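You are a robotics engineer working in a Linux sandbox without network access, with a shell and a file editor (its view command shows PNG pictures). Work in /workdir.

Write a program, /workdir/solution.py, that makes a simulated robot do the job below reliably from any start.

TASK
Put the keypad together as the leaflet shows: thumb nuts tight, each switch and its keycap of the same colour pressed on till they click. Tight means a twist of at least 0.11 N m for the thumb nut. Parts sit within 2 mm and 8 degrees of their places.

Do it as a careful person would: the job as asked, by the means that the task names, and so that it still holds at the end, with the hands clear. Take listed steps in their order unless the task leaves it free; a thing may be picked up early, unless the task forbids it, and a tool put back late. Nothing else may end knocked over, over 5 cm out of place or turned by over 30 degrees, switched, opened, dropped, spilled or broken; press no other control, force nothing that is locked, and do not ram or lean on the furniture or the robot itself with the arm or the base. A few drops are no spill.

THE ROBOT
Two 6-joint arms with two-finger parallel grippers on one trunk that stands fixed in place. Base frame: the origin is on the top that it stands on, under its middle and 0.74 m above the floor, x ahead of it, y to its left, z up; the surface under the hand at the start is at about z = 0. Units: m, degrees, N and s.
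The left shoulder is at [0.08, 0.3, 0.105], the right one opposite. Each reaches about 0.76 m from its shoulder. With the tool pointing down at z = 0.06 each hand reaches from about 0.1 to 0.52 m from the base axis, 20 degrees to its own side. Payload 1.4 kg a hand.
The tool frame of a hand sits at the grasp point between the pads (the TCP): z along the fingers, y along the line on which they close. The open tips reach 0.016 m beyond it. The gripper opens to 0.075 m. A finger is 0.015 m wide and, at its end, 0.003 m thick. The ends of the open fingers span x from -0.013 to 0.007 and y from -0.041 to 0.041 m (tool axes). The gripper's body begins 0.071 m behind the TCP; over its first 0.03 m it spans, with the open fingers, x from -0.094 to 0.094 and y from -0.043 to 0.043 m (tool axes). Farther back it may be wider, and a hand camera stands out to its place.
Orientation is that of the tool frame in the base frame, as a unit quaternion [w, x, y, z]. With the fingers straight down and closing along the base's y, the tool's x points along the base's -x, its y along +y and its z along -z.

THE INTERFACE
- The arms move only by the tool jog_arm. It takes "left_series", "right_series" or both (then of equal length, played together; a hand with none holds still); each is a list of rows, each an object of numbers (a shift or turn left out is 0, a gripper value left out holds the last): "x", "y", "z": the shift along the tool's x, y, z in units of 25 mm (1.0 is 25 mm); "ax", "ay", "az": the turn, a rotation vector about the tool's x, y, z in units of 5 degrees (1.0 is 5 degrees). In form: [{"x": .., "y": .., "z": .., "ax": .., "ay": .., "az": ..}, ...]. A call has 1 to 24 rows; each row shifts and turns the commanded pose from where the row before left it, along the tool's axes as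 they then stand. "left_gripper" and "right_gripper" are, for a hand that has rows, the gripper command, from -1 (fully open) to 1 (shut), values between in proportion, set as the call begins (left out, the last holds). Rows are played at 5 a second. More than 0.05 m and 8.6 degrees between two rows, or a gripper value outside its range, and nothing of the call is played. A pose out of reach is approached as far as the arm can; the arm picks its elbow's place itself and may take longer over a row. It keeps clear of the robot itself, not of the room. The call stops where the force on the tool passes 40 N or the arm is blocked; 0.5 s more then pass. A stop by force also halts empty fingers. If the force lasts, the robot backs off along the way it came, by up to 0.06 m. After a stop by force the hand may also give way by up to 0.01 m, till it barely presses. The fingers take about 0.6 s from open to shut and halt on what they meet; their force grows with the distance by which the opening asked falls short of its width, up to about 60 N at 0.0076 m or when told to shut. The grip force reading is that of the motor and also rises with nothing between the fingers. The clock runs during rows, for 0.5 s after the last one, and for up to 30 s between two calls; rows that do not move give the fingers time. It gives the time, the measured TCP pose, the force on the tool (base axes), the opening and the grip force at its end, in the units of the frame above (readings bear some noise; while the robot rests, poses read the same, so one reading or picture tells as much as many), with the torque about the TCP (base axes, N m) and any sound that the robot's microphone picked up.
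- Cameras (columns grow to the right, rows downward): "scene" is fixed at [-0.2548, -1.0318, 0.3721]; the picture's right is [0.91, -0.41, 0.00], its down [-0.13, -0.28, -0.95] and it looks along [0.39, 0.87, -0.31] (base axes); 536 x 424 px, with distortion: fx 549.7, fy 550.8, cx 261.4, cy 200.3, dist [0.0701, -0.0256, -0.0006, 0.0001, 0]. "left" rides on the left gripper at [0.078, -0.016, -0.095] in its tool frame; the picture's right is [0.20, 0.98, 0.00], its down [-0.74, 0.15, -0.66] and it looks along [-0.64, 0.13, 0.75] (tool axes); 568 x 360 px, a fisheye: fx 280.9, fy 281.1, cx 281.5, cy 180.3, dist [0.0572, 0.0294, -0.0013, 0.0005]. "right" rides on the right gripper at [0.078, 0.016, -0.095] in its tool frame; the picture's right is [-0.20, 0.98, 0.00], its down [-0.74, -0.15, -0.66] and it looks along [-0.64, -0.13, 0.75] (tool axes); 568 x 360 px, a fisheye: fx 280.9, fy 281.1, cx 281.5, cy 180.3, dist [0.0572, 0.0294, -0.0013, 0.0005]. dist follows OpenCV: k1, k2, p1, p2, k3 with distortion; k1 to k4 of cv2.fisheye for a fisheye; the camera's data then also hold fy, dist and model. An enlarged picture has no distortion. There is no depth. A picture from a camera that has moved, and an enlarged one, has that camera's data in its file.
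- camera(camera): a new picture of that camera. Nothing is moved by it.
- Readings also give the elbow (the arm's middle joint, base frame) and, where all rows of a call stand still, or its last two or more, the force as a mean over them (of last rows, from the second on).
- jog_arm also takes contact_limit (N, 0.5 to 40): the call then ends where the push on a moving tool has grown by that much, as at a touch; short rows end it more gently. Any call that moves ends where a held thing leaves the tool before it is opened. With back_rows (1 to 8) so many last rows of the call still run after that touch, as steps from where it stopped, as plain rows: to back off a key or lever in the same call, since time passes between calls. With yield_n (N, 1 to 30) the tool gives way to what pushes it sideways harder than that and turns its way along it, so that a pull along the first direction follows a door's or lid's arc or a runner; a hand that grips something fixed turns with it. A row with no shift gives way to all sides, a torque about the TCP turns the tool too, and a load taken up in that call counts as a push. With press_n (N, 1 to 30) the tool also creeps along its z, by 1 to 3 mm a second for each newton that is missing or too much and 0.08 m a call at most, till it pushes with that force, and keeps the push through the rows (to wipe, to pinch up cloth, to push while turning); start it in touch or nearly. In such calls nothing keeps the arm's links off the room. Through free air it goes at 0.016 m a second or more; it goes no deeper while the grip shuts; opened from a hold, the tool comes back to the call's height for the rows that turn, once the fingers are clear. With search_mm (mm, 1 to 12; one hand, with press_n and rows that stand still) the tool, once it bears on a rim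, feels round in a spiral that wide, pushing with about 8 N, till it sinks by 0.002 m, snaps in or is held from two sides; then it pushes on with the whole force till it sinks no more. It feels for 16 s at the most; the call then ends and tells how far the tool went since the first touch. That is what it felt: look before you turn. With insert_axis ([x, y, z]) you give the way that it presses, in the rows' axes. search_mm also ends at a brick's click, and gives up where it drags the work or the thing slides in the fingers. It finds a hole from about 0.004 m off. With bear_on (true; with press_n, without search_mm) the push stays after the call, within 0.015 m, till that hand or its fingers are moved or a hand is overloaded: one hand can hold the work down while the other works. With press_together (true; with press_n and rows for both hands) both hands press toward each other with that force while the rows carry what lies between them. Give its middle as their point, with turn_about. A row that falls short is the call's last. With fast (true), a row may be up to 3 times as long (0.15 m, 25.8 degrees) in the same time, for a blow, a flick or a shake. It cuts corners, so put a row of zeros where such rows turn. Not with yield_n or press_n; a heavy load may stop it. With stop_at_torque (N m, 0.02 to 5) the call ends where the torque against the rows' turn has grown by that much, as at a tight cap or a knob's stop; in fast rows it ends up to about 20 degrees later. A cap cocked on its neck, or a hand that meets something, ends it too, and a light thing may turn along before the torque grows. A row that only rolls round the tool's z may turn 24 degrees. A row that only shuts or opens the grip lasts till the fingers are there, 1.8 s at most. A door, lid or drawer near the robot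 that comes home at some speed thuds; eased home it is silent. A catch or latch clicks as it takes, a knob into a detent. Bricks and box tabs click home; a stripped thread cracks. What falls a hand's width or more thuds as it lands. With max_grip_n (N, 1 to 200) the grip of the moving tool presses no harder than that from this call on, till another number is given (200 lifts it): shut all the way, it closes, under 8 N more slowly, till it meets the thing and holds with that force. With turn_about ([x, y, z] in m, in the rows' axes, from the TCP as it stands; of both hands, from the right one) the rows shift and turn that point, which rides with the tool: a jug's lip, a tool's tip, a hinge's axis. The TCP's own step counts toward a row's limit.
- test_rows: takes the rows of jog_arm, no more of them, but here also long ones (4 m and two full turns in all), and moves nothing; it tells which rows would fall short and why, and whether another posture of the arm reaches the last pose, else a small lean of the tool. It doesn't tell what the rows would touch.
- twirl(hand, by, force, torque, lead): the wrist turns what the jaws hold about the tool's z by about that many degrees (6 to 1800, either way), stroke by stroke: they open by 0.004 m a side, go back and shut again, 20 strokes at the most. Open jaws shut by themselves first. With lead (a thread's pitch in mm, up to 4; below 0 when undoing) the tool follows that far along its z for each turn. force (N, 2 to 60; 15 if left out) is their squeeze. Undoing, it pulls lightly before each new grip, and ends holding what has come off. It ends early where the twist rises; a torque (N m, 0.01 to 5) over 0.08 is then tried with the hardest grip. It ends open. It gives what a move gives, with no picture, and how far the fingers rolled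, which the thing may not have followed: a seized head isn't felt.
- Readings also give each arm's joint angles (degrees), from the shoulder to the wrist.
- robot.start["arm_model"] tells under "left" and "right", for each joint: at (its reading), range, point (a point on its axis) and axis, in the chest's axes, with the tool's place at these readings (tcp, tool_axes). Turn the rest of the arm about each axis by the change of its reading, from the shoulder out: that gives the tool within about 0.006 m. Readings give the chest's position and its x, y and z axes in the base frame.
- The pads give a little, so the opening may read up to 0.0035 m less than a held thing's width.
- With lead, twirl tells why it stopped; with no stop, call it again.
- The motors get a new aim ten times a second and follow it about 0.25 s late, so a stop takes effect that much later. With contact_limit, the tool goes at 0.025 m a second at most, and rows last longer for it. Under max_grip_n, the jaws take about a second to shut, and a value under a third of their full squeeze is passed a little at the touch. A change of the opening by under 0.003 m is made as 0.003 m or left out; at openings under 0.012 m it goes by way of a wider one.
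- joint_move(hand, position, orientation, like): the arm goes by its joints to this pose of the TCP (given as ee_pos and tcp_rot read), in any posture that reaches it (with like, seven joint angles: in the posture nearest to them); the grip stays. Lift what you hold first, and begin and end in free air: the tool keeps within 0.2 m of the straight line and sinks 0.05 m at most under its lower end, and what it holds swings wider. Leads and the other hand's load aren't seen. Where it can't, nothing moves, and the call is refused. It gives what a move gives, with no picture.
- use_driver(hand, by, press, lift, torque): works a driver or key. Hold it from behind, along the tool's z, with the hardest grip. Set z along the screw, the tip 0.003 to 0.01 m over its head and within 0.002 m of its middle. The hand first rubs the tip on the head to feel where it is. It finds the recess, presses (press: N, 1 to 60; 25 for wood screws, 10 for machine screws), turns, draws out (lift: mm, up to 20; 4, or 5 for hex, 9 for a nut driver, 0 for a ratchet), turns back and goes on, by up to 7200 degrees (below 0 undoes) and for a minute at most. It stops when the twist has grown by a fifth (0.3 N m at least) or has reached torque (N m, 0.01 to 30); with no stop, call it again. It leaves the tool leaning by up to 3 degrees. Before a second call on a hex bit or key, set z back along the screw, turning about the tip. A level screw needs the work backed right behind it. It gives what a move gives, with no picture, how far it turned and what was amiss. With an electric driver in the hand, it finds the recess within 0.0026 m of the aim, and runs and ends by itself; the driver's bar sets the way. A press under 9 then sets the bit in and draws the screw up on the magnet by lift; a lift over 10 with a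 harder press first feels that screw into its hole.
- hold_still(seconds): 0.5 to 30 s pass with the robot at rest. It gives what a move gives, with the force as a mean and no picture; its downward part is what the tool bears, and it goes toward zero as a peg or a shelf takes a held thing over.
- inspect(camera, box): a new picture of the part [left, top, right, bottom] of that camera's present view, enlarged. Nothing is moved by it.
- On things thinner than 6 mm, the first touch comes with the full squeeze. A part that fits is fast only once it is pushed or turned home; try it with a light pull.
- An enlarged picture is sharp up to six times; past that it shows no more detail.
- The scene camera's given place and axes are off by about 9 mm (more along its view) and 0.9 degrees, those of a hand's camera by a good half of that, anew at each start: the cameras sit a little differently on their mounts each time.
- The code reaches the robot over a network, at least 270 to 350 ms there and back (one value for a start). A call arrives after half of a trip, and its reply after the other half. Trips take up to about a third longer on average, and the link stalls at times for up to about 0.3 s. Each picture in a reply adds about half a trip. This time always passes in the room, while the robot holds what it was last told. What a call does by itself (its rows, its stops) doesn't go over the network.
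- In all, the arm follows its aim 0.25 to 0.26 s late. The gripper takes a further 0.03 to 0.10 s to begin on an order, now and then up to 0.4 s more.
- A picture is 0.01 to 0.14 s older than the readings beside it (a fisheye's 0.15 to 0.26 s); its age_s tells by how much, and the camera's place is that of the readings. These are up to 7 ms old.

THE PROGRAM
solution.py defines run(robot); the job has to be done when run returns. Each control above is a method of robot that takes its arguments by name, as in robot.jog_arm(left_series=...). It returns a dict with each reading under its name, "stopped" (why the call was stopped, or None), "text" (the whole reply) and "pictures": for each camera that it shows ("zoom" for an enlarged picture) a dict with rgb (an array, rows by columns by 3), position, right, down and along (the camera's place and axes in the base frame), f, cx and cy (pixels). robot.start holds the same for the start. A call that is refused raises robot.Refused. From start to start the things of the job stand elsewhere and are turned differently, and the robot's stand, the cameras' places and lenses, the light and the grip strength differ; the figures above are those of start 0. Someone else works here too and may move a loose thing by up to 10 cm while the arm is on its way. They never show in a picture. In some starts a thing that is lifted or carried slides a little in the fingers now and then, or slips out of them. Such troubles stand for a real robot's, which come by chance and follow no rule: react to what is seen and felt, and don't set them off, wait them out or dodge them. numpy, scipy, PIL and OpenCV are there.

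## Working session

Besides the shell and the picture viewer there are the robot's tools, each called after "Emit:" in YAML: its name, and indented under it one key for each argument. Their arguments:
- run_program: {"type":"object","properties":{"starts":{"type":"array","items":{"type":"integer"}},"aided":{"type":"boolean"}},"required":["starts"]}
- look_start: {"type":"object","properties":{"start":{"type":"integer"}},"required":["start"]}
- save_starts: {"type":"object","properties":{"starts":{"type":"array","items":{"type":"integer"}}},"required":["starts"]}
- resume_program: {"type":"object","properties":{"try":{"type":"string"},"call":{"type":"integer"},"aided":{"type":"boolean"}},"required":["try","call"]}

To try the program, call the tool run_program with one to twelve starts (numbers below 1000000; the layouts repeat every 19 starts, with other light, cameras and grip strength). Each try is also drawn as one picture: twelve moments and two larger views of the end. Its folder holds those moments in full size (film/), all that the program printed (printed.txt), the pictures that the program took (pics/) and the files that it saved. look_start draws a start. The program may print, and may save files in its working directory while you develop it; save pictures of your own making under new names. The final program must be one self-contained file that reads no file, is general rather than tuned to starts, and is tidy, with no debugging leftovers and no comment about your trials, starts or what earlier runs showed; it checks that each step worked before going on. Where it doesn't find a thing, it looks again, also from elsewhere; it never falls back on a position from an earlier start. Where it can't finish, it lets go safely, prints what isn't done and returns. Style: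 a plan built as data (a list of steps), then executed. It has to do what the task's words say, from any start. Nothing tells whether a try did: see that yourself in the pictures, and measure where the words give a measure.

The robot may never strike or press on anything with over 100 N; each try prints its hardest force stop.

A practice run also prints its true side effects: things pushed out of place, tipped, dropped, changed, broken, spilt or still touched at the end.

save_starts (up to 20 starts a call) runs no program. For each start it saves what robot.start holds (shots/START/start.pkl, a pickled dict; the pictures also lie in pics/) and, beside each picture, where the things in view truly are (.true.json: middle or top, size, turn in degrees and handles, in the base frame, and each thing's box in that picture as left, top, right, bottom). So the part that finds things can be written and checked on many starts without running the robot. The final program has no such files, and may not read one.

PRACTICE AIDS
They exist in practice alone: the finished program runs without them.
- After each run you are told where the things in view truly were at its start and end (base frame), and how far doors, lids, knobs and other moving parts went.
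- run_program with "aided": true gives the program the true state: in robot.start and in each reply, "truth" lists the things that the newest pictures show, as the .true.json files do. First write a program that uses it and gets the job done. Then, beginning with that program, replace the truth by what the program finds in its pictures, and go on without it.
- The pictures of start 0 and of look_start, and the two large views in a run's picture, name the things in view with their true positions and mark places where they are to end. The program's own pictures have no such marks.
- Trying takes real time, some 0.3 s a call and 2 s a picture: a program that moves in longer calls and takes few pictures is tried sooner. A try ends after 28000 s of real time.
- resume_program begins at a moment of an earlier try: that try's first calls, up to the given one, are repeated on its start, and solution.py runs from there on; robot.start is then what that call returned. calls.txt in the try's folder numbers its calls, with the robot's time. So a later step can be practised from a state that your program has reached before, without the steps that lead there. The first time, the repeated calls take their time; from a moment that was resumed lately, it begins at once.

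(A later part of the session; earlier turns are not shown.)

Emit:
run_program:
  starts: [25,28,31,32,33,35,36]

```text
start 25: the program ran to its end; ended at 1584 s after 1132 calls; force stops 0; side effects: none; picture: runs/055_start25/film.png
truly, at the start (base frame, m): keypad case middle [0.356, 0.242, 0.015], turned -92.0 degrees; circuit board middle [0.461, 0.477, 0.013], turned -87.0 degrees; switch plate middle [0.453, -0.06, 0.016], turned -97.0 degrees; thumb nut middle [0.466, 0.573, 0.012], turned 65.0 degrees; thumb nut middle [0.278, -0.087, 0.012], turned -143.0 degrees; red switch middle [0.285, 0.158, 0.008], turned 102.0 degrees; orange switch middle [0.4, 0.56, 0.014], turned 29.0 degrees; yellow switch middle [0.266, 0.269, 0.008], turned 75.0 degrees; green switch middle [0.229, 0.552, 0.008], turned 178.0 degrees; blue switch middle [0.302, 0.377, 0.014], turned -161.0 degrees; purple switch middle [0.398, 0.434, 0.014], turned 49.0 degrees; red keycap middle [0.162, -0.013, 0.006], turned -34.0 degrees; orange keycap middle [0.211, 0.114, 0.006], turned -177.0 degrees; yellow keycap middle [0.308, 0.056, 0.012], turned -124.0 degrees; green keycap middle [0.35, -0.101, 0.012], turned 90.0 degrees; blue keycap middle [0.323, 0.098, 0.006], turned -114.0 degrees
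truly, at the end (base frame, m): keypad case middle [0.356, 0.243, 0.015], turned -93.0 degrees; circuit board middle [0.358, 0.243, 0.014], turned -93.0 degrees; switch plate middle [0.356, 0.243, 0.02], turned 87.0 degrees; thumb nut middle [0.351, 0.157, 0.028], turned 31.0 degrees; thumb nut middle [0.36, 0.328, 0.028], turned 85.0 degrees; red switch middle [0.358, 0.29, 0.025], turned 177.0 degrees; orange switch middle [0.357, 0.271, 0.025], turned 177.0 degrees; yellow switch middle [0.356, 0.252, 0.025], turned 177.0 degrees; green switch middle [0.355, 0.233, 0.025], turned -3.0 degrees; blue switch middle [0.354, 0.214, 0.025], turned 87.0 degrees; purple switch middle [0.353, 0.195, 0.025], turned -93.0 degrees; red keycap middle [0.358, 0.29, 0.035], turned 87.0 degrees; orange keycap middle [0.357, 0.271, 0.035], turned -3.0 degrees; yellow keycap middle [0.356, 0.252, 0.035], turned 87.0 degrees; green keycap middle [0.355, 0.233, 0.035], turned 87.0 degrees; blue keycap middle [0.354, 0.214, 0.035], turned 177.0 degrees
click the orange keycap: there is no way to take it
The keypad is put together.

start 28: the program ran to its end; ended at 1480 s after 1093 calls; force stops 0; side effects: none; picture: runs/055_start28/film.png
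truly, at the start (base frame, m): keypad case middle [0.372, -0.084, 0.015], turned -10.0 degrees; circuit board middle [0.447, 0.159, 0.013], turned -84.0 degrees; switch plate middle [0.45, -0.32, 0.016], turned -90.0 degrees; thumb nut middle [0.249, -0.007, 0.006], turned -155.0 degrees; thumb nut middle [0.196, -0.377, 0.006], turned 85.0 degrees; orange switch middle [0.459, 0.072, 0.014], turned 153.0 degrees; yellow switch middle [0.227, 0.286, 0.008], turned -101.0 degrees; green switch middle [0.186, -0.128, 0.008], turned -96.0 degrees; blue switch middle [0.336, -0.013, 0.008], turned -8.0 degrees; purple switch middle [0.258, -0.18, 0.008], turned -175.0 degrees; red keycap middle [0.153, -0.183, 0.006], turned -52.0 degrees; orange keycap middle [0.488, -0.18, 0.006], turned -31.0 degrees; yellow keycap middle [0.205, -0.196, 0.006], turned -180.0 degrees; green keycap middle [0.226, -0.108, 0.006], turned -51.0 degrees; blue keycap middle [0.334, -0.379, 0.012], turned -112.0 degrees; purple keycap middle [0.532, -0.33, 0.006], turned 21.0 degrees
truly, at the end (base frame, m): keypad case middle [0.374, -0.084, 0.015], turned -11.0 degrees; circuit board middle [0.374, -0.082, 0.014], turned -11.0 degrees; switch plate middle [0.374, -0.084, 0.02], turned -11.0 degrees; thumb nut middle [0.289, -0.067, 0.028], turned -84.0 degrees; thumb nut middle [0.458, -0.1, 0.028], turned -79.0 degrees; red switch middle [0.327, -0.074, 0.025], turned -11.0 degrees; yellow switch middle [0.365, -0.082, 0.025], turned 169.0 degrees; green switch middle [0.383, -0.085, 0.025], turned 169.0 degrees; blue switch middle [0.402, -0.089, 0.025], turned -11.0 degrees; purple switch middle [0.421, -0.093, 0.025], turned 169.0 degrees; red keycap middle [0.327, -0.074,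 0.035], turned 169.0 degrees; orange keycap middle [0.346, -0.078, 0.035], turned -101.0 degrees; yellow keycap middle [0.365, -0.082, 0.035], turned 169.0 degrees; green keycap middle [0.383, -0.085, 0.035], turned -101.0 degrees; blue keycap middle [0.402, -0.089, 0.035], turned -101.0 degrees; purple keycap middle [0.421, -0.093, 0.035], turned 79.0 degrees
The keypad is put together.

start 31: the program ran to its end; ended at 1715 s after 1254 calls; force stops 1, the hardest at 40 N; side effects: none; picture: runs/055_start31/film.png
truly, at the start (base frame, m): keypad case middle [0.322, 0.235, 0.015], turned 178.0 degrees; circuit board middle [0.425, 0.607, 0.013], turned -82.0 degrees; switch plate middle [0.45, 0.08, 0.016], turned -90.0 degrees; thumb nut middle [0.425, 0.31, 0.006], turned -26.0 degrees; thumb nut middle [0.392, 0.412, 0.006], turned 137.0 degrees; red switch middle [0.218, 0.475, 0.008], turned 113.0 degrees; orange switch middle [0.273, 0.36, 0.008], turned 126.0 degrees; yellow switch middle [0.331, 0.561, 0.014], turned -171.0 degrees; green switch middle [0.37, 0.37, 0.008], turned 171.0 degrees; blue switch middle [0.608, 0.559, 0.008], turned -131.0 degrees; purple switch middle [0.364, 0.622, 0.014], turned 77.0 degrees; red keycap middle [0.172, 0.081, 0.006], turned -47.0 degrees; orange keycap middle [0.284, 0.118, 0.012], turned -88.0 degrees; yellow keycap middle [0.162, 0.222, 0.006], turned -38.0 degrees; green keycap middle [0.254, 0.304, 0.006], turned 106.0 degrees; blue keycap middle [0.165, 0.409, 0.006], turned -118.0 degrees
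truly, at the end (base frame, m): keypad case middle [0.322, 0.237, 0.015], turned 177.0 degrees; circuit board middle [0.322, 0.234, 0.014], turned 177.0 degrees; switch plate middle [0.322, 0.236, 0.02], turned -3.0 degrees; thumb nut middle [0.236, 0.241, 0.028], turned 72.0 degrees; thumb nut middle [0.408, 0.232, 0.028], turned 169.0 degrees; red switch middle [0.369, 0.234, 0.025], turned -92.0 degrees; orange switch middle [0.35, 0.235, 0.025], turned 88.0 degrees; yellow switch middle [0.331, 0.236, 0.025], turned 88.0 degrees; green switch middle [0.312, 0.237, 0.025], turned 177.0 degrees; blue switch middle [0.293, 0.238, 0.025], turned 177.0 degrees; purple switch middle [0.274, 0.239, 0.025], turned -3.0 degrees; red keycap middle [0.369, 0.234, 0.035], turned -93.0 degrees; orange keycap middle [0.35, 0.235, 0.035], turned -93.0 degrees; yellow keycap middle [0.331, 0.236, 0.035], turned -93.0 degrees; green keycap middle [0.312, 0.237, 0.035], turned 87.0 degrees; blue keycap middle [0.293, 0.238, 0.035], turned -93.0 degrees
click the green switch: the left arm was stopped in row 2 (left hand): the force on the tool passed its limit at 40 N (the readings are from after the stop); the commanded pose is now the measured one
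The keypad is put together.

start 32: the program ran to its end; ended at 1300 s after 2060 calls; force stops 0; side effects: keys plate is still touched; picture: runs/055_start32/film.png
truly, at the start (base frame, m): keypad case middle [0.347, 0.037, 0.015], turned -89.0 degrees; circuit board middle [0.444, 0.273, 0.013], turned -95.0 degrees; switch plate middle [0.45, -0.22, 0.016], turned -90.0 degrees; thumb nut middle [0.418, 0.372, 0.012], turned 93.0 degrees; thumb nut middle [0.202, -0.237, 0.006], turned 29.0 degrees; red switch middle [0.244, -0.011, 0.008], turned -43.0 degrees; orange switch middle [0.408, 0.024, 0.008], turned -18.0 degrees; yellow switch middle [0.476, -0.028, 0.008], turned 92.0 degrees; green switch middle [0.489, 0.201, 0.008], turned 20.0 degrees; blue switch middle [0.404, 0.145, 0.008], turned -105.0 degrees; purple switch middle [0.339, 0.262, 0.014], turned -147.0 degrees; red keycap middle [0.542, -0.232, 0.006], turned -55.0 degrees; orange keycap middle [0.405, -0.229, 0.012], turned 142.0 degrees; yellow keycap middle [0.223, -0.077, 0.006], turned 167.0 degrees; green keycap middle [0.454, -0.361, 0.006], turned -50.0 degrees; blue keycap middle [0.271, -0.158, 0.012], turned 162.0 degrees
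truly, at the end (base frame, m): keypad case middle [0.347, 0.037, 0.015], turned -89.0 degrees; circuit board middle [0.349, 0.038, 0.014], turned -89.0 degrees; switch plate middle [0.334, -0.428, 0.099], turned 159.0 degrees; thumb nut middle [0.418, 0.372, 0.012], turned 93.0 degrees; thumb nut middle [0.202, -0.237, 0.006], turned 29.0 degrees; red switch middle [0.244, -0.011, 0.008], turned -43.0 degrees; orange switch middle [0.408, 0.024, 0.008], turned -18.0 degrees; yellow switch middle [0.476, -0.028, 0.008], turned 92.0 degrees; green switch middle [0.489, 0.201, 0.008], turned 20.0 degrees; blue switch middle [0.404, 0.145, 0.008], turned -105.0 degrees; purple switch middle [0.339, 0.262, 0.014], turned -147.0 degrees; red keycap middle [0.542, -0.232, 0.006], turned -55.0 degrees; orange keycap middle [0.405, -0.229, 0.012], turned 142.0 degrees; yellow keycap middle [0.223, -0.077, 0.006], turned 167.0 degrees; green keycap middle [0.454, -0.361, 0.006], turned -50.0 degrees; blue keycap middle [0.271, -0.158, 0.012], turned 162.0 degrees
lay the plate: the case isn't where it was
lay the plate: the case isn't to be found
lay the plate: the case isn't to be found
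lay the plate: the case isn't to be found
lay the plate: the case isn't to be found
lay the plate: the case isn't to be found
lay the plate: the case isn't to be found
lay the plate: the case isn't to be found
Not done: lay the plate, tighten the brass nut, tighten the brass nut, click the red switch, click the orange switch, click the yellow switch, click the green switch, click the blue switch, click the purple switch, click the red keycap, click the orange keycap, click the yellow keycap, click the green keycap, click the blue keycap, click the purple keycap

start 33: the program ran to its end; ended at 1821 s after 1390 calls; force stops 0; side effects: none; picture: runs/055_start33/film.png
truly, at the start (base frame, m): keypad case middle [0.232, -0.227, 0.015], turned -10.0 degrees; circuit board middle [0.465, 0.052, 0.013], turned -92.0 degrees; switch plate middle [0.459, -0.435, 0.016], turned -93.0 degrees; thumb nut middle [0.117, 0.015, 0.006], turned -175.0 degrees; thumb nut middle [0.128, -0.386, 0.006], turned -77.0 degrees; red switch middle [0.436, -0.122, 0.008], turned -138.0 degrees; orange switch middle [0.382, 0.145, 0.014], turned -19.0 degrees; yellow switch middle [0.329, 0.153, 0.014], turned 132.0 degrees; green switch middle [0.302, -0.089, 0.008], turned 13.0 degrees; blue switch middle [0.261, -0.144, 0.008], turned -22.0 degrees; purple switch middle [0.49, -0.214, 0.008], turned -176.0 degrees; red keycap middle [0.406, -0.266, 0.006], turned -21.0 degrees; orange keycap middle [0.196, -0.555, 0.006], turned 45.0 degrees; yellow keycap middle [0.174, -0.299, 0.006], turned -146.0 degrees; green keycap middle [0.449, -0.179, 0.006], turned -7.0 degrees; blue keycap middle [0.506, -0.408, 0.01], turned -11.0 degrees
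truly, at the end (base frame, m): keypad case middle [0.232, -0.199, 0.015], turned -20.0 degrees; circuit board middle [0.233, -0.197, 0.014], turned -20.0 degrees; switch plate middle [0.232, -0.2, 0.02], turned -20.0 degrees; thumb nut middle [0.151, -0.17, 0.028], turned 131.0 degrees; thumb nut middle [0.313, -0.229, 0.028], turned 18.0 degrees; red switch middle [0.187, -0.183, 0.025], turned -110.0 degrees; orange switch middle [0.205, -0.19, 0.025], turned -110.0 degrees; yellow switch middle [0.223, -0.196, 0.025], turned 70.0 degrees; green switch middle [0.241, -0.203, 0.025], turned -20.0 degrees; blue switch middle [0.259, -0.209, 0.025], turned -110.0 degrees; purple switch middle [0.277, -0.216, 0.025], turned -110.0 degrees; red keycap middle [0.187, -0.183, 0.035], turned 160.0 degrees; orange keycap middle [0.205, -0.19, 0.035], turned 70.0 degrees; yellow keycap middle [0.223, -0.196, 0.035], turned 70.0 degrees; green keycap middle [0.241, -0.203, 0.035], turned -110.0 degrees; blue keycap middle [0.259, -0.209, 0.035], turned -20.0 degrees
click the orange switch: the fingers didn't close on the orange switch
click the blue keycap: the fingers don't get to the blue keycap
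click the blue keycap: the blue keycap isn't where it was
click the blue keycap: the fingers don't get to the blue keycap
click the blue keycap: the blue keycap isn't where it was
click the blue keycap: the blue keycap isn't where it was
click the blue keycap: the blue keycap isn't where it was
click the blue keycap: the blue keycap isn't where it was
The keypad is put together.

start 35: the program ran to its end; ended at 1539 s after 1114 calls; force stops 0; side effects: none; picture: runs/055_start35/film.png
truly, at the start (base frame, m): keypad case middle [0.289, 0.072, 0.015], turned 117.0 degrees; circuit board middle [0.463, 0.312, 0.013], turned -91.0 degrees; switch plate middle [0.463, -0.148, 0.016], turned -88.0 degrees; thumb nut middle [0.147, 0.445, 0.006], turned -24.0 degrees; thumb nut middle [0.397, 0.025, 0.006], turned 169.0 degrees; red switch middle [0.296, 0.257, 0.014], turned -169.0 degrees; orange switch middle [0.594, 0.313, 0.008], turned -34.0 degrees; yellow switch middle [0.498, 0.022, 0.008], turned 65.0 degrees; green switch middle [0.199, 0.283, 0.008], turned 70.0 degrees; blue switch middle [0.428, 0.198, 0.008], turned -65.0 degrees; purple switch middle [0.286, 0.398, 0.014], turned -124.0 degrees; red keycap middle [0.26, -0.093, 0.012], turned -41.0 degrees; orange keycap middle [0.151, 0.026, 0.006], turned -3.0 degrees; yellow keycap middle [0.379, -0.069, 0.012], turned -175.0 degrees; green keycap middle [0.402, 0.096, 0.006], turned -93.0 degrees; blue keycap middle [0.379, -0.182, 0.012], turned 83.0 degrees
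truly, at the end (base frame, m): keypad case middle [0.29, 0.073, 0.015], turned 117.0 degrees; circuit board middle [0.289, 0.072, 0.014], turned 117.0 degrees; switch plate middle [0.29, 0.073, 0.02], turned -63.0 degrees; thumb nut middle [0.329, -0.004, 0.028], turned -88.0 degrees; thumb nut middle [0.252, 0.15, 0.028], turned 151.0 degrees; red switch middle [0.312, 0.03, 0.025], turned 116.0 degrees; orange switch middle [0.303, 0.047, 0.025], turned -64.0 degrees; green switch middle [0.286, 0.081, 0.025], turned -63.0 degrees; purple switch middle [0.269, 0.116, 0.025], turned 117.0 degrees; red keycap middle [0.312, 0.03, 0.035], turned -153.0 degrees; orange keycap middle [0.303, 0.047, 0.035], turned 27.0 degrees; yellow keycap middle [0.295, 0.064, 0.035], turned -153.0 degrees; green keycap middle [0.286, 0.081, 0.035], turned -63.0 degrees; blue keycap middle [0.278, 0.098, 0.035], turned 117.0 degrees; purple keycap middle [0.269, 0.116, 0.035], turned 26.0 degrees; cell middle [0.37, -0.49, 0.015], turned -90.0 degrees
The keypad is put together.

start 36: the program ran to its end; ended at 1618 s after 1166 calls; force stops 0; side effects: none; picture: runs/055_start36/film.png
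truly, at the start (base frame, m): keypad case middle [0.346, 0.214, 0.015], turned -93.0 degrees; circuit board middle [0.393, 0.475, 0.013], turned -80.0 degrees; switch plate middle [0.472, -0.037, 0.016], turned -96.0 degrees; thumb nut middle [0.462, 0.303, 0.006], turned 163.0 degrees; thumb nut middle [0.425, 0.262, 0.006], turned -143.0 degrees; red switch middle [0.475, 0.351, 0.008], turned -3.0 degrees; orange switch middle [0.409, 0.307, 0.008], turned 94.0 degrees; yellow switch middle [0.233, 0.196, 0.008], turned 143.0 degrees; green switch middle [0.579, 0.527, 0.008], turned 52.0 degrees; blue switch middle [0.194, 0.163, 0.008], turned -152.0 degrees; purple switch middle [0.215, 0.386, 0.014], turned 17.0 degrees; red keycap middle [0.468, 0.239, 0.006], turned 3.0 degrees; orange keycap middle [0.48, 0.171, 0.006], turned -150.0 degrees; yellow keycap middle [0.194, 0.04, 0.006], turned -4.0 degrees; green keycap middle [0.433, 0.063, 0.012], turned 159.0 degrees; blue keycap middle [0.31, 0.061, 0.012], turned 57.0 degrees
truly, at the end (base frame, m): keypad case middle [0.345, 0.215, 0.015], turned -94.0 degrees; circuit board middle [0.347, 0.215, 0.014], turned -94.0 degrees; switch plate middle [0.345, 0.215, 0.02], turned -94.0 degrees; thumb nut middle [0.352, 0.3, 0.028], turned -135.0 degrees; thumb nut middle [0.339, 0.129, 0.028], turned -39.0 degrees; red switch middle [0.349, 0.262, 0.025], turned 175.0 degrees; orange switch middle [0.347, 0.243, 0.025], turned 175.0 degrees; yellow switch middle [0.346, 0.224, 0.025], turned -94.0 degrees; green switch middle [0.345, 0.205, 0.025], turned -95.0 degrees; blue switch middle [0.343, 0.186, 0.025], turned 86.0 degrees; purple switch middle [0.342, 0.167, 0.025], turned 176.0 degrees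; red keycap middle [0.349, 0.262, 0.035], turned 176.0 degrees; orange keycap middle [0.347, 0.243, 0.035], turned -4.0 degrees; yellow keycap middle [0.346, 0.224, 0.035], turned 176.0 degrees; green keycap middle [0.345, 0.205, 0.035], turned -4.0 degrees; blue keycap middle [0.343, 0.186, 0.035], turned -4.0 degrees
lay the plate: it doesn't lie on its seat
tighten the brass nut: there is no way to take it
click the red switch: the left arm was stopped in row 2 (left hand): the held thing left the tool; the commanded pose is now the measured one
click the green switch: a pose is out of the left arm's reach
The keypad is put together.
```

```bash
cd /workdir; sed -n 120,175p runs/055_start32/calls.txt | cut -c1-110 | awk '{printf "%s | ", $0} NR%3==0{print ""}'; ls runs/055_start32/pics | grep png | sort -n | sed -n 30,70p | tr '\n' ' '
```

```text
120 153.9 s jog_arm | 121 155.1 s jog_arm | 122 155.5 s inspect | 
123 157.7 s jog_arm | 124 158.1 s inspect | 125 159.6 s jog_arm | 
126 160.0 s inspect | 127 161.4 s jog_arm | 128 161.8 s inspect | 
129 163.3 s jog_arm | 130 163.7 s inspect | 131 165.2 s jog_arm | 
132 165.5 s inspect | 133 167.0 s jog_arm | 134 167.4 s inspect | 
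135 168.6 s jog_arm | 136 169.9 s jog_arm | 137 171.4 s jog_arm | 
138 171.7 s inspect | 139 172.7 s test_rows | 140 176.4 s jog_arm | 
141 176.8 s test_rows | 142 180.5 s jog_arm | 143 181.8 s jog_arm | 
144 183.1 s jog_arm | 145 183.5 s inspect | 146 186.0 s jog_arm | 
147 187.3 s jog_arm | 148 187.7 s inspect | 149 189.3 s jog_arm | 
150 189.7 s inspect | 151 191.2 s jog_arm | 152 192.5 s jog_arm | 
153 194.5 s jog_arm | 154 195.9 s jog_arm | 155 196.4 s inspect | 
156 197.1 s test_rows | 157 200.0 s jog_arm | 158 201.2 s jog_arm | 
159 201.6 s inspect | 160 204.1 s jog_arm | 161 205.3 s jog_arm | 
162 205.7 s inspect | 163 208.1 s jog_arm | 164 208.5 s inspect | 
165 210.6 s jog_arm | 166 211.9 s jog_arm | 167 212.4 s test_rows | 
168 214.9 s jog_arm | 169 216.2 s jog_arm | 170 216.6 s camera | 
171 217.8 s test_rows | 172 219.9 s jog_arm | 173 221.2 s jog_arm | 
174 221.6 s camera | 175 222.8 s test_rows | 072_zoom.png 073_zoom.png 074_zoom.png 080_right.png 085_right.png 092_left.png 098_left.png 105_right.png 113_zoom.png 119_left.png 120_zoom.png 126_zoom.png 130_zoom.png 132_zoom.png 136_zoom.png 141_zoom.png 146_zoom.png 148_zoom.png 150_zoom.png 152_zoom.png 155_zoom.png 157_zoom.png 159_zoom.png 163_zoom.png 172_zoom.png 175_zoom.png 177_zoom.png 183_zoom.png 187_zoom.png 191_zoom.png 193_zoom.png 200_right.png 204_right.png 209_right.png 210_zoom.png 218_left.png 224_right.png 229_right.png 235_left.png 241_left.png 248_right.png 
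```

View /workdir/runs/055_start32/film.png

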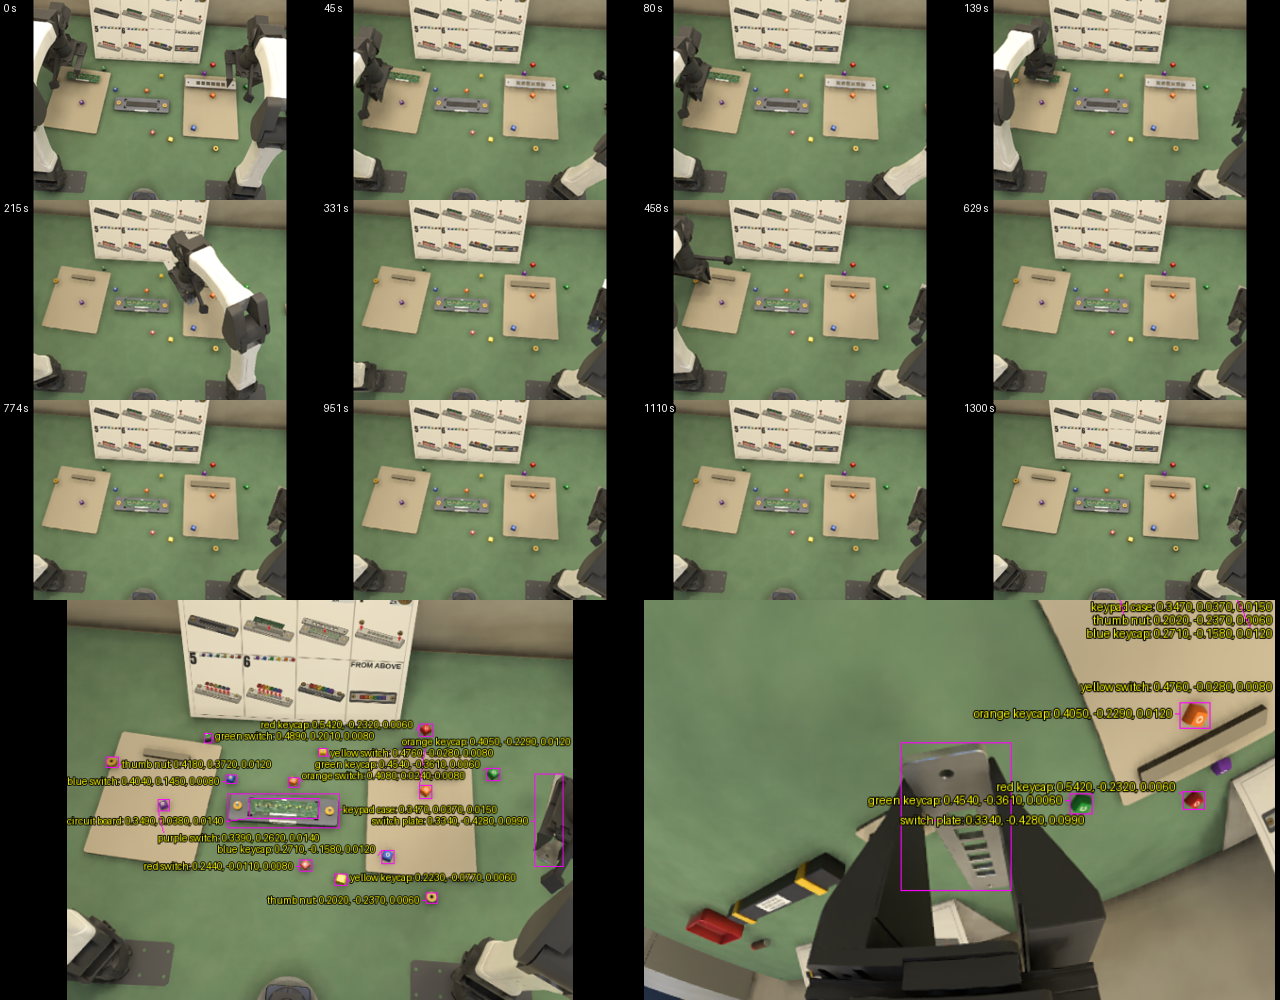

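```bash
cd /workdir; ls; wc -l src/*.py; cat src/k_job.py
```

```text
__pycache__
b1.py
build.sh
built_a.py
c1.py
c2.py
dev.py
dev2.py
dv.sh
e1.py
e2.py
e3.py
e4.py
e5.py
e6.py
e7.py
ed.py
exp.py
fing.pkl
g1.py
geo.py
head.txt
k1.py
k2.py
k3.py
k4.py
k5.py
k6.py
k7.py
kin.py
lg.sh
lib.py
log.txt
m1.py
m2.py
mont.py
n1.py
n2.py
n3.py
o1.txt
o2.txt
p1.py
pics
rect.py
rs.sh
runs
s1.py
s2.py
shots
sm.sh
solution.py
src
start0
t1.py
t10.py
t11.py
t12.py
t13.py
t14.py
t15.py
t16.py
t17.py
t18.py
t19.py
t2.py
t20.py
t21.py
t3.py
t4.py
t5.py
t6.py
t7.py
t8.py
t9.py
tracing.py
v
x1.py
x2.py
x3.py
x_boardplate.py
x_cap.py
x_nut.py
x_switch.py
   100 src/a_geom.py
   193 src/b_shapes.py
   247 src/c_fit.py
    73 src/d_chain.py
   338 src/e_arm.py
   191 src/f_find.py
   247 src/g_room.py
   318 src/h_plan.py
   233 src/i_eyes.py
   341 src/j_hands.py
   213 src/k_job.py
  2494 total


# ---------------------------------------------------------------- the job

@dataclass(frozen=True)
class Step:
    """What is done to which part, and where along the case (mm)."""
    action: str
    kind: str
    colour: str = None
    x: float = 0.0

    def __str__(self):
        return " ".join(filter(None, (self.action, "the", self.colour, self.kind)))


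PLAN = [Step("stand", "case"),
        Step("lay", "board"),
        Step("lay", "plate"),
        *(Step("tighten", "nut", "brass", x) for x in STUDS),
        *(Step("click", "switch", colour, x) for colour, x in zip(COLOURS, HOLES)),
        *(Step("click", "keycap", colour, x) for colour, x in zip(COLOURS, HOLES))]
TRIES = 8
MISHAPS = (Trouble, ArithmeticError, LookupError, TypeError, ValueError, cv2.error)


class Job:
    """Carries out steps. An action goes on from whatever state a trouble has left."""

    def __init__(self, robot, plan):
        self.plan, self.things = plan, [Thing(step.kind, step.colour) for step in plan]
        self.case, self.link = self.things[0], Link(robot)
        self.hands = Hands(self.link, self.things)
        self.planner, self.lookout = self.hands.planner, self.hands.lookout
        self.placed = {}

    def do(self, step):
        """Try a step till it has worked; tell whether it has."""
        for _ in range(TRIES):
            try:
                getattr(self, step.action)(step)
                return True
            except MISHAPS as trouble:
                print(f"{step}: {trouble}")
                self.recover()
        return False

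    def recover(self):
        """Take stock of what the hands hold, and get them clear."""
        for arm in self.hands.arms:
            with contextlib.suppress(*MISHAPS):
                arm.play([STILL] * 2)
                if arm.part and arm.opening < 0.003:
                    arm.part.left_by(arm)
                    arm.part.found, arm.part = False, None
                if not arm.part and arm.pose[2, 3] < 0.06:
                    self.hands.let_go(arm)
                elif arm.pose[2, 3] < 0.06:
                    arm.rise(0.02)
                if arm.part and (arm.part is self.case or not arm.grip_score):
                    self.put_aside(arm)

    def put_aside(self, arm, step=None):
        """Put the held part down on the table, ready for its step."""
        if arm.part is self.case:
            return self.hands.put_down(arm, self.planner.on_floor(self.case))
        for _ in range(TRIES):
            P = self.planner.put_down_pose(arm, step or self.plan[self.things.index(arm.part)])
            if self.hands.permits(arm, [P @ inv(arm.grip)]):
                return self.hands.put_down(arm, P)
        raise Trouble(f"there is no way to put the {arm.part} down")

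    def stand(self, step):
        """Find everything, and see to it that the case stands where all of it can be worked on."""
        if not self.hands.awake:
            self.hands.wake()
        self.hands.find([self.case])
        self.move_case(self.plan[self.plan.index(step) + 1:])

    def move_case(self, steps):
        """Set the case where these steps are better in reach, if there is such a place; tell whether there is."""
        for arm in self.hands.arms:
            if arm.part:
                self.put_aside(arm)
        move = self.planner.case_move(steps)
        if move:
            arm, grasp, goal = move
            poses = [grasp.on(resting(self.case)), grasp.on(goal)]
            if not self.hands.permits(arm, poses, HANDLING["case"].opening):
                raise Trouble("the case can't be held that way")
            if not self.hands.approach(arm, self.case, grasp):
                raise Trouble("the case isn't where it was")
            self.hands.pick(arm, self.case, grasp)
            self.hands.put_down(arm, goal)
            self.lookout.sight(arm)
        return bool(move)

    def choose(self, step):
        """The loose part to take for a step, and the arm and grasp for it."""
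        loose = [thing for thing in self.things if (thing.kind, thing.colour) == (step.kind, step.colour)
                 and thing.site is None]
        for thing, arm, grasp in itertools.islice(self.planner.choices(step, self.hands.find(loose)), 120):
            if self.hands.permits(arm, [grasp.on(self.planner.on_floor(thing))], HANDLING[thing.kind].opening):
                return thing, arm, grasp
        for thing in loose:
            thing.found = False
        raise Trouble("there is no way to take it")

    def fetch(self, step):
        """The arm that holds the step's part, after picking it up if need be."""
        for _ in range(6):
            for arm in self.hands.arms:
                if arm.part:
                    return arm
            thing, arm, grasp = self.choose(step)
            if self.hands.approach(arm, thing, grasp):
                self.hands.pick(arm, thing, grasp)
        raise Trouble("it isn't where it was")

    def bring(self, step):
        """Get the step's part onto its seat, by way of other places if need be. Gives the tool's lag there."""
        relays = 0
        for _ in range(TRIES):
            self.hands.find([self.case])
            least = self.planner.least(step, self.case.T)
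            if least == np.inf:
                if not self.move_case(self.plan[self.plan.index(step):]):
                    raise Trouble("its seat is out of reach")
                continue
            arm = self.fetch(step)
            cost, site, poses = self.planner.ending(self.planner.seating_space(), arm, step, arm.grip, self.case.T)
            if site is None or (relays < 2 and cost > DETOUR + least):
                relays += 1
                self.put_aside(arm, step)
                continue
            if not self.hands.permits(arm, poses):
                continue
            lag = self.hands.seat(arm, site)
            if lag is not None:
                part, arm.part = arm.part, None
                part.case, part.site = self.case, raised(site, HANDLING[step.kind].rest * MM)
                self.placed[step] = arm, part
                return lag
        raise Trouble("it can't be brought to its seat")

    def check(self, step, aside, tilt):
        """See that the step's part lies on its seat, and give its height over it (mm). Else it is loose again."""
        arm, part = self.placed[step]
        T, view = self.lookout.locate_on_case(arm, part)
        if T is not None:
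            off = (T[:3, 3] - site_of(step)[:3, 3]) / MM
            if norm(off[:2]) < aside and gap(T, part.site)[1] < tilt:
                return off[2]
        part.seen(view, part.T if T is None else self.case.T @ T, moved=True)
        part.site, part.found, part.stops = None, T is not None, 0
        del self.placed[step]
        raise Trouble("it doesn't lie on its seat")

    def lay(self, step):
        if step not in self.placed:
            lag = self.bring(step)
            self.hands.let_go(self.placed[step][0], lag)
        self.check(step, 1.3, 2.0)

    def tighten(self, step):
        in_hand = step not in self.placed
        if in_hand:
            self.bring(step)
        else:
            self.check(step, 2.0, 8.0)
        arm, nut = self.placed[step]
        while nut.stops < 2:
            self.hands.screw_down(arm, nut, in_hand)
            in_hand, nut.stops = False, nut.stops + 1
            self.hands.let_go(arm)
            height = self.check(step, 2.0, 8.0)
            nut.site = at_height(nut.site, site_of(step)[2, 3] + (height > 1.8) * height * MM)
            if height <= 1.8:
                return
        raise Trouble("it is tight but not down")

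    def click(self, step):
        if step not in self.placed:
            self.bring(step)
            arm = self.placed[step][0]
            arm.shut(200)
            self.hands.press_home(arm)
            self.hands.let_go(arm)
        part = self.placed[step][1]
        self.check(step, 2.0, 8.0)
        if not self.link.clicked:
            self.placed[step] = self.hands.tap(part), part
            self.check(step, 2.0, 8.0)
        if not self.link.clicked:
            raise Trouble("it hasn't clicked")
        part.site = at_height(part.site, site_of(step)[2, 3])

    def withdraw(self):
        """Put down whatever is held and take the hands away."""
        for arm in self.hands.arms:
            with contextlib.suppress(*MISHAPS):
                if arm.part:
                    self.put_aside(arm)
        for arm in self.hands.arms:
            with contextlib.suppress(*MISHAPS):
                self.hands.park(arm)


def run(robot):
    job = Job(robot, PLAN)
    undone = list(itertools.dropwhile(job.do, PLAN))
    job.withdraw()
    print("Not done: " + ", ".join(map(str, undone)) if undone else "The keypad is put together.")
```

```bash
cd /workdir; cat src/i_eyes.py
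```

```text
# ---------------------------------------------------------------- keeping track of the things

NUDGES = ((0, 0), (3, 0), (-3, 0), (6, 0), (-6, 0), (0, 3), (0, -3))


@functools.lru_cache(None)
def faint(kind):
    """A part's shape as a piece of the keypad, where a small part's edges count for less."""
    shape = copy.copy(SHAPES[kind])
    if kind in SMALL:
        shape.weight, shape.cue = shape.weight / 4, np.full(len(shape.cue), "")
    return shape


def colour_of(view, kind, T):
    hue = hue_of(view, kind, T)
    return "brass" if kind == "nut" else min(COLOURS, key=lambda colour: abs(HUES[colour] - hue))


def refit_small(view, thing, T, hiders):
    """Glare and shade can hide a part's colour, so its edges alone will do where it is just as expected."""
    kind, shape = thing.kind, thing.shape
    set_tint(view, thing.hue)
    starts = [shift(x * MM, y * MM) @ T for x, y in ((0, 0), (2, 2), (2, -2), (-2, 2), (-2, -2))]
    fits = [best_fit(view, shape, starts, (2.5, 1.5, 0.8, 0.4), hiders)]
    fits[0].score = likeness(view, kind, fits[0])
    if fits[0].score < 0.88:
        fits.append(recognise(view, thing.hue, apply(T, shape.middle), [kind], hiders)[1])
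    fits = [fit for fit in fits if fit.score > 0.3 and colour_of(view, kind, fit.T) == thing.colour]
    if not any(fit.score > 0.88 for fit in fits):
        fits.append(best_fit(view, shape, starts, (1.5, 0.8, 0.4), hiders, ((1.5 * MM,) * 3, (1, 1, 2))))
        fits[-1].score *= min(1.0, 0.72 + 0.45 * filled(view, kind, fits[-1].T)) / USUAL_SCORE[kind] * 0.97
    return max(fits, key=lambda fit: fit.score - 0.01 * min(gap(thing.alike(fit.T, T), T)[1], 12))


def refit(view, thing, T, hiders=(), shape=None, spreads=((5 * MM,) * 3, (1.5, 1.5, 3))):
    """Fit a thing that should be near T. The score is about 1 where it is there."""
    kind, shape, hiders = thing.kind, shape or thing.shape, view.hiders + list(hiders)
    if kind in SMALL:
        fit = refit_small(view, thing, T, hiders)
    else:
        starts = [T @ shift(x * MM, y * MM) for x, y in NUDGES]
        fit = best_fit(view, shape, starts, (2.5, 1.5, 1, 0.5), hiders, spreads)
        if fit.score < 0.88 * USUAL_SCORE[kind] and angle(T[:3, 2], Z) < 10:
            starts = [T @ shift(x * MM, y * MM) for x in (-8, 0, 8) for y in range(-15, 16, 6)]
            starts = [fit.T, best_fit(view, shape, starts, (9, 7, 5, 3, 2, 1, 0.5), hiders, spreads).T,
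                      *match_long(view, kind, shape, T, 0.045, range(-12, 13, 3))]
            fit = best_fit(view, shape, starts, (4, 3, 2, 1, 0.5), hiders, spreads)
            starts = [fit.T @ shift(x * MM) for x in HOLES[1:4] - HOLES[2]]
            fit = best_fit(view, shape, starts, (2.5, 1.5, 1, 0.5), hiders, spreads)
        fit.score *= min(1.0, fit.seen / 100) / USUAL_SCORE[kind]
    fit.T = thing.alike(fit.T, T)
    return fit


class Lookout:
    """Finds the things in the pictures of the hands' cameras."""

    def __init__(self, room, things):
        self.room, self.things, self.case = room, things, things[0]
        self.calibration, self.no_parts = Calibration(room.arms), []

    def model(self, thing, without=None):
        """A thing's shape; that of the case includes what has been put on it."""
        parts = [part for part in self.things if part.site is not None and part is not without and thing is self.case]
        return joined([(thing.shape, np.eye(4)), *((faint(part.kind), part.site) for part in parts)])

    def note(self, thing, view, fit, learn=True):
        """Take a fit for the thing's place, and learn from it about the arm."""
        middle = apply(fit.T, thing.shape.middle)
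        thing.seen(view, fit.T, moved=not thing.found or norm(middle - thing.middle) > 0.045)
        height = None
        if thing.kind in LARGE:
            first = self.room.first_seen.get(thing.kind)
            if first is None or (thing.untouched and norm(first.middle - middle) > 0.15):
                first = self.room.first_seen[thing.kind] = copy.copy(thing)
            height = 0.0 if thing is self.case else STAND if first.key is thing.key else None
            first.sighting = thing.sighting if first.key is thing.key else first.sighting
        if learn:
            self.calibration.add(view, fit, thing.shape.middle, thing.key, height)

    def studs(self):
        return [apply(self.case.T, (x * MM, 0, 0.018)) for x in STUDS if self.case.found]

    def confirm(self, arm, thing, margin=0.02, learn=True):
        """Look closely where a thing should be, and tell whether it is there."""
        shape = self.model(thing)
        view = arm.look(apply(thing.T, shape.corners), margin)
        fit = refit(view, thing, thing.T, shape=shape)
        there = fit.score > (0.7 if thing.kind in LARGE else 0.62)
        if there:
            self.note(thing, view, fit, learn)
        return there

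    def scan(self, arm):
        """Look from where the arm stands for whatever is missing."""
        view = arm.look()
        self.room.views.append(view)
        for thing in self.things:
            if thing.kind in LARGE and thing.site is None and thing is not arm.part:
                view.refresh()
                if not thing.found:
                    self._seek_long(view, thing)
                elif self.calibration.level_sightings(arm) < 4:
                    index, _ = visible_edges(view, thing.shape, thing.T, view.hiders)
                    if thing.shape.weight[index].sum() > 480 and norm(thing.middle - view.eye[:3, 3]) < 0.42:
                        self.confirm(arm, thing, 0.03)
        self.room.chart(self.things)
        accounted = []
        for hue, outline in blobs(view):
            view.refresh()
            self._seek_small(view, hue, view.on_level(outline.mean(0), 0.009), accounted)
        view.smoothed.clear()

    def _seek_long(self, view, thing):
        kind, shape = thing.kind, self.model(thing)
        ahead = pose(p=view.on_level(view.size / 2, 0.0 if thing is self.case else STAND))
        starts = [T for T in match_long(view, kind, shape, ahead, 0.26, range(0, 180, 5))
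                  if T[0, 3] > 0 and (self.room.tall[cells(T[:3, 3])] < 0.15 or T[0, 3] < LEAFLETS_FROM)]
        fit = best_fit(view, shape, starts, (10, 8, 6, 4, 2.5), view.hiders, ((0.03,) * 3, (5, 5, 10)))
        if fit.score > 0.48 and fit.seen > 300:
            view = view.arm.look(apply(fit.T, shape.corners), 0.015)
            starts = [fit.T @ turn(Z, yaw) @ shift(x * MM) for yaw in range(0, 360, SYMMETRY[kind] // 2)
                      for x in (0, -9.5, 9.5, -19, 19)]
            fit = best_fit(view, shape, starts, (8, 6, 4, 3, 2, 1, 0.5), view.hiders, ((0.03,) * 3, (5, 5, 10)))
            plausible = fit.seen > 300 and angle(fit.T[:3, 2], Z) < 20 and abs(fit.T[2, 3]) < 0.06
            if plausible and fit.score > 0.75 * USUAL_SCORE[kind] and beats_chance(view, shape, fit):
                self.note(thing, view, fit)
                for nut, stud in itertools.product(self.things if thing is self.case else (), self.studs()):
                    if nut.kind == "nut" and nut.found and nut.site is None and norm(nut.middle - stud) < 0.045:
                        nut.found = False

    def _seek_small(self, view, hue, place, accounted):
        """Make out a coloured patch, unless it is known or can't be a missing part."""
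        alike = [thing for thing in self.things if thing.hue is not None and abs(thing.hue - hue) < 24]

        def shows_at(point, within):
            return norm(view.project(point) - view.project(place)) < within * view.scale(place)

        known = [thing for thing in alike if thing.found and shows_at(thing.middle, 0.012)]
        accounted += known
        if (known or all(thing.found for thing in alike) or self.room.tall[cells(place)] > 0.06 * on_table(view, place)
                or (25 < hue < 55 and any(shows_at(stud, 0.015) for stud in self.studs()))
                or sum(norm(place - other) < 0.02 for other in self.no_parts) > 1):
            return
        view = view.arm.look(place, 0.022)
        kind, fit = recognise(view, hue, place)
        if fit.score < 0.72:
            self.no_parts.append(place)
            return
        colour, middle = colour_of(view, kind, fit.T), apply(fit.T, SHAPES[kind].middle)
        loose = [thing for thing in self.things if (thing.kind, thing.colour) == (kind, colour)
                 and thing not in accounted and thing is not view.arm.part]
        same = [thing for thing in loose if thing.found and norm(thing.middle - middle) < 0.05]
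        for thing in (same or [thing for thing in loose if not thing.found])[:1]:
            accounted.append(thing)
            if thing.site is None:
                self.note(thing, view, fit)

    def check_grip(self, arm, view=None):
        """See how the held part lies in the fingers; in a given picture, if it still lies about as it did."""
        part = arm.part
        if view:
            view = view.empty_handed()
            if part.hue is not None:
                set_tint(view, part.hue)
            T, spreads = view.tool @ arm.grip, np.multiply((0.3, 0.3, 0.3 if part.kind in LARGE else 0.02), MM)
            fit = fit_shape([view], part.shape, T, (0.8, 0.4), view.hiders, (T, spreads, (0.3,) * 3), view.eye[:3, :3])
            if fit.score > 0.85 * arm.grip_score:
                arm.grip = inv(view.tool) @ fit.T
                return
        view = arm.look(apply(arm.pose @ arm.grip, part.shape.corners), 0.008).empty_handed()
        shape, arm.grip_score = self.model(part), 0.0
        fit = refit(view, part, view.tool @ arm.grip, shape=shape)
        grip = inv(view.tool) @ fit.T
        astray = np.abs(apply(grip, shape.middle) - PAD)[1:].max()
        least, farthest = (0.55, 0.05) if part.kind in LARGE else (0.45, 0.016)
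        if fit.score < least or astray > farthest:
            raise Trouble(f"the {part} can't be made out in the fingers")
        fit = fit_shape([view], shape, fit.T, (0.4,), view.hiders)
        if part.kind in SMALL:
            spreads = (2 * MM, 0.1 * MM, 2 * MM), (0.02, 5, 0.02)
            starts = [view.tool @ part.squared(start) for start in (grip, arm.grip)]
            square = max((fit_shape([view], shape, T, (1.5, 0.8, 0.4), view.hiders, (T, *spreads), view.tool[:3, :3])
                          for T in starts), key=score_of)
            fit = square if square.score > 0.85 * fit.score else fit
        arm.grip, arm.grip_score = inv(view.tool) @ fit.T, fit.score

    def sight(self, arm, part=None, afresh=True):
        """See where the case is, with a part on it left out, and how the held part lies."""
        shape, C = self.model(self.case, part), self.case.T
        view = arm.look(apply(C, shape.corners), 0.006)
        hiders = [(part.shape, part.T)] if part else []
        spreads = (3 * MM, 3 * MM, 1.5 * MM), (0.4, 0.4, 1)
        fit = fit_shape([view], shape, C, (2.5, 1.5, 1, 0.5), view.hiders + hiders, (C, *spreads))
        fit.score /= USUAL_SCORE["case"]
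        if afresh or fit.score < 0.93 * self.case.score:
            fit = max(fit, refit(view, self.case, C, hiders, shape, spreads), key=lambda fit: fit.score)
        if fit.score < 0.62:
            self.case.found = False
            raise Trouble("the case isn't where it was")
        self.case.score = fit.score
        self.note(self.case, view, fit, learn=False)
        if arm.part:
            self.check_grip(arm, view)
        return view

    def locate_on_case(self, arm, part):
        """Where a part that was put on the case lies, in the case's frame; None if it doesn't show there."""
        view = self.sight(arm, part)
        eye = view.eye[:3, 3] * (1, 1, 0)
        others = [other for other in self.things if other.site is not None and other.kind in SMALL]
        view.hiders += [(other.shape, other.T) for other in others
                        if norm(other.middle * (1, 1, 0) - eye) < norm(part.middle * (1, 1, 0) - eye) - 0.005]
        hiders = [(self.model(self.case, part), self.case.T)]
        fit = refit(view, part, part.T, hiders)
        if part.kind in SMALL:
            starts = [raised(part.T, height * MM) for height in (0, 1.5, 3)]
            spreads = (0.5 * MM, 0.5 * MM, 1.5 * MM), (1.5, 1.5, 3)
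            seated = best_fit(view, part.shape, starts, (1.2, 0.7, 0.4), view.hiders + hiders, spreads)
            colour = min(1.0, filled(view, part.kind, seated.T) / 0.6)
            seated.score *= colour / USUAL_SCORE[part.kind]
            if arm.link.clicked and colour > 0.6:
                return part.site, view
            fit = seated if seated.score > 0.8 * fit.score else fit
        T = inv(self.case.T) @ fit.T
        if part.kind in SMALL:  # its bearing is seen better than its distance
            ray = unit(apply(T, part.shape.middle) - apply(inv(self.case.T), view.eye[:3, 3]))
            farther = (part.site - T)[:2, 3] @ ray[:2] / max(ray[:2] @ ray[:2], 0.15)
            T = pose(p=ray * np.clip(farther, -4 * MM, 4 * MM)) @ T
        return T if fit.score > 0.55 else None, view
```

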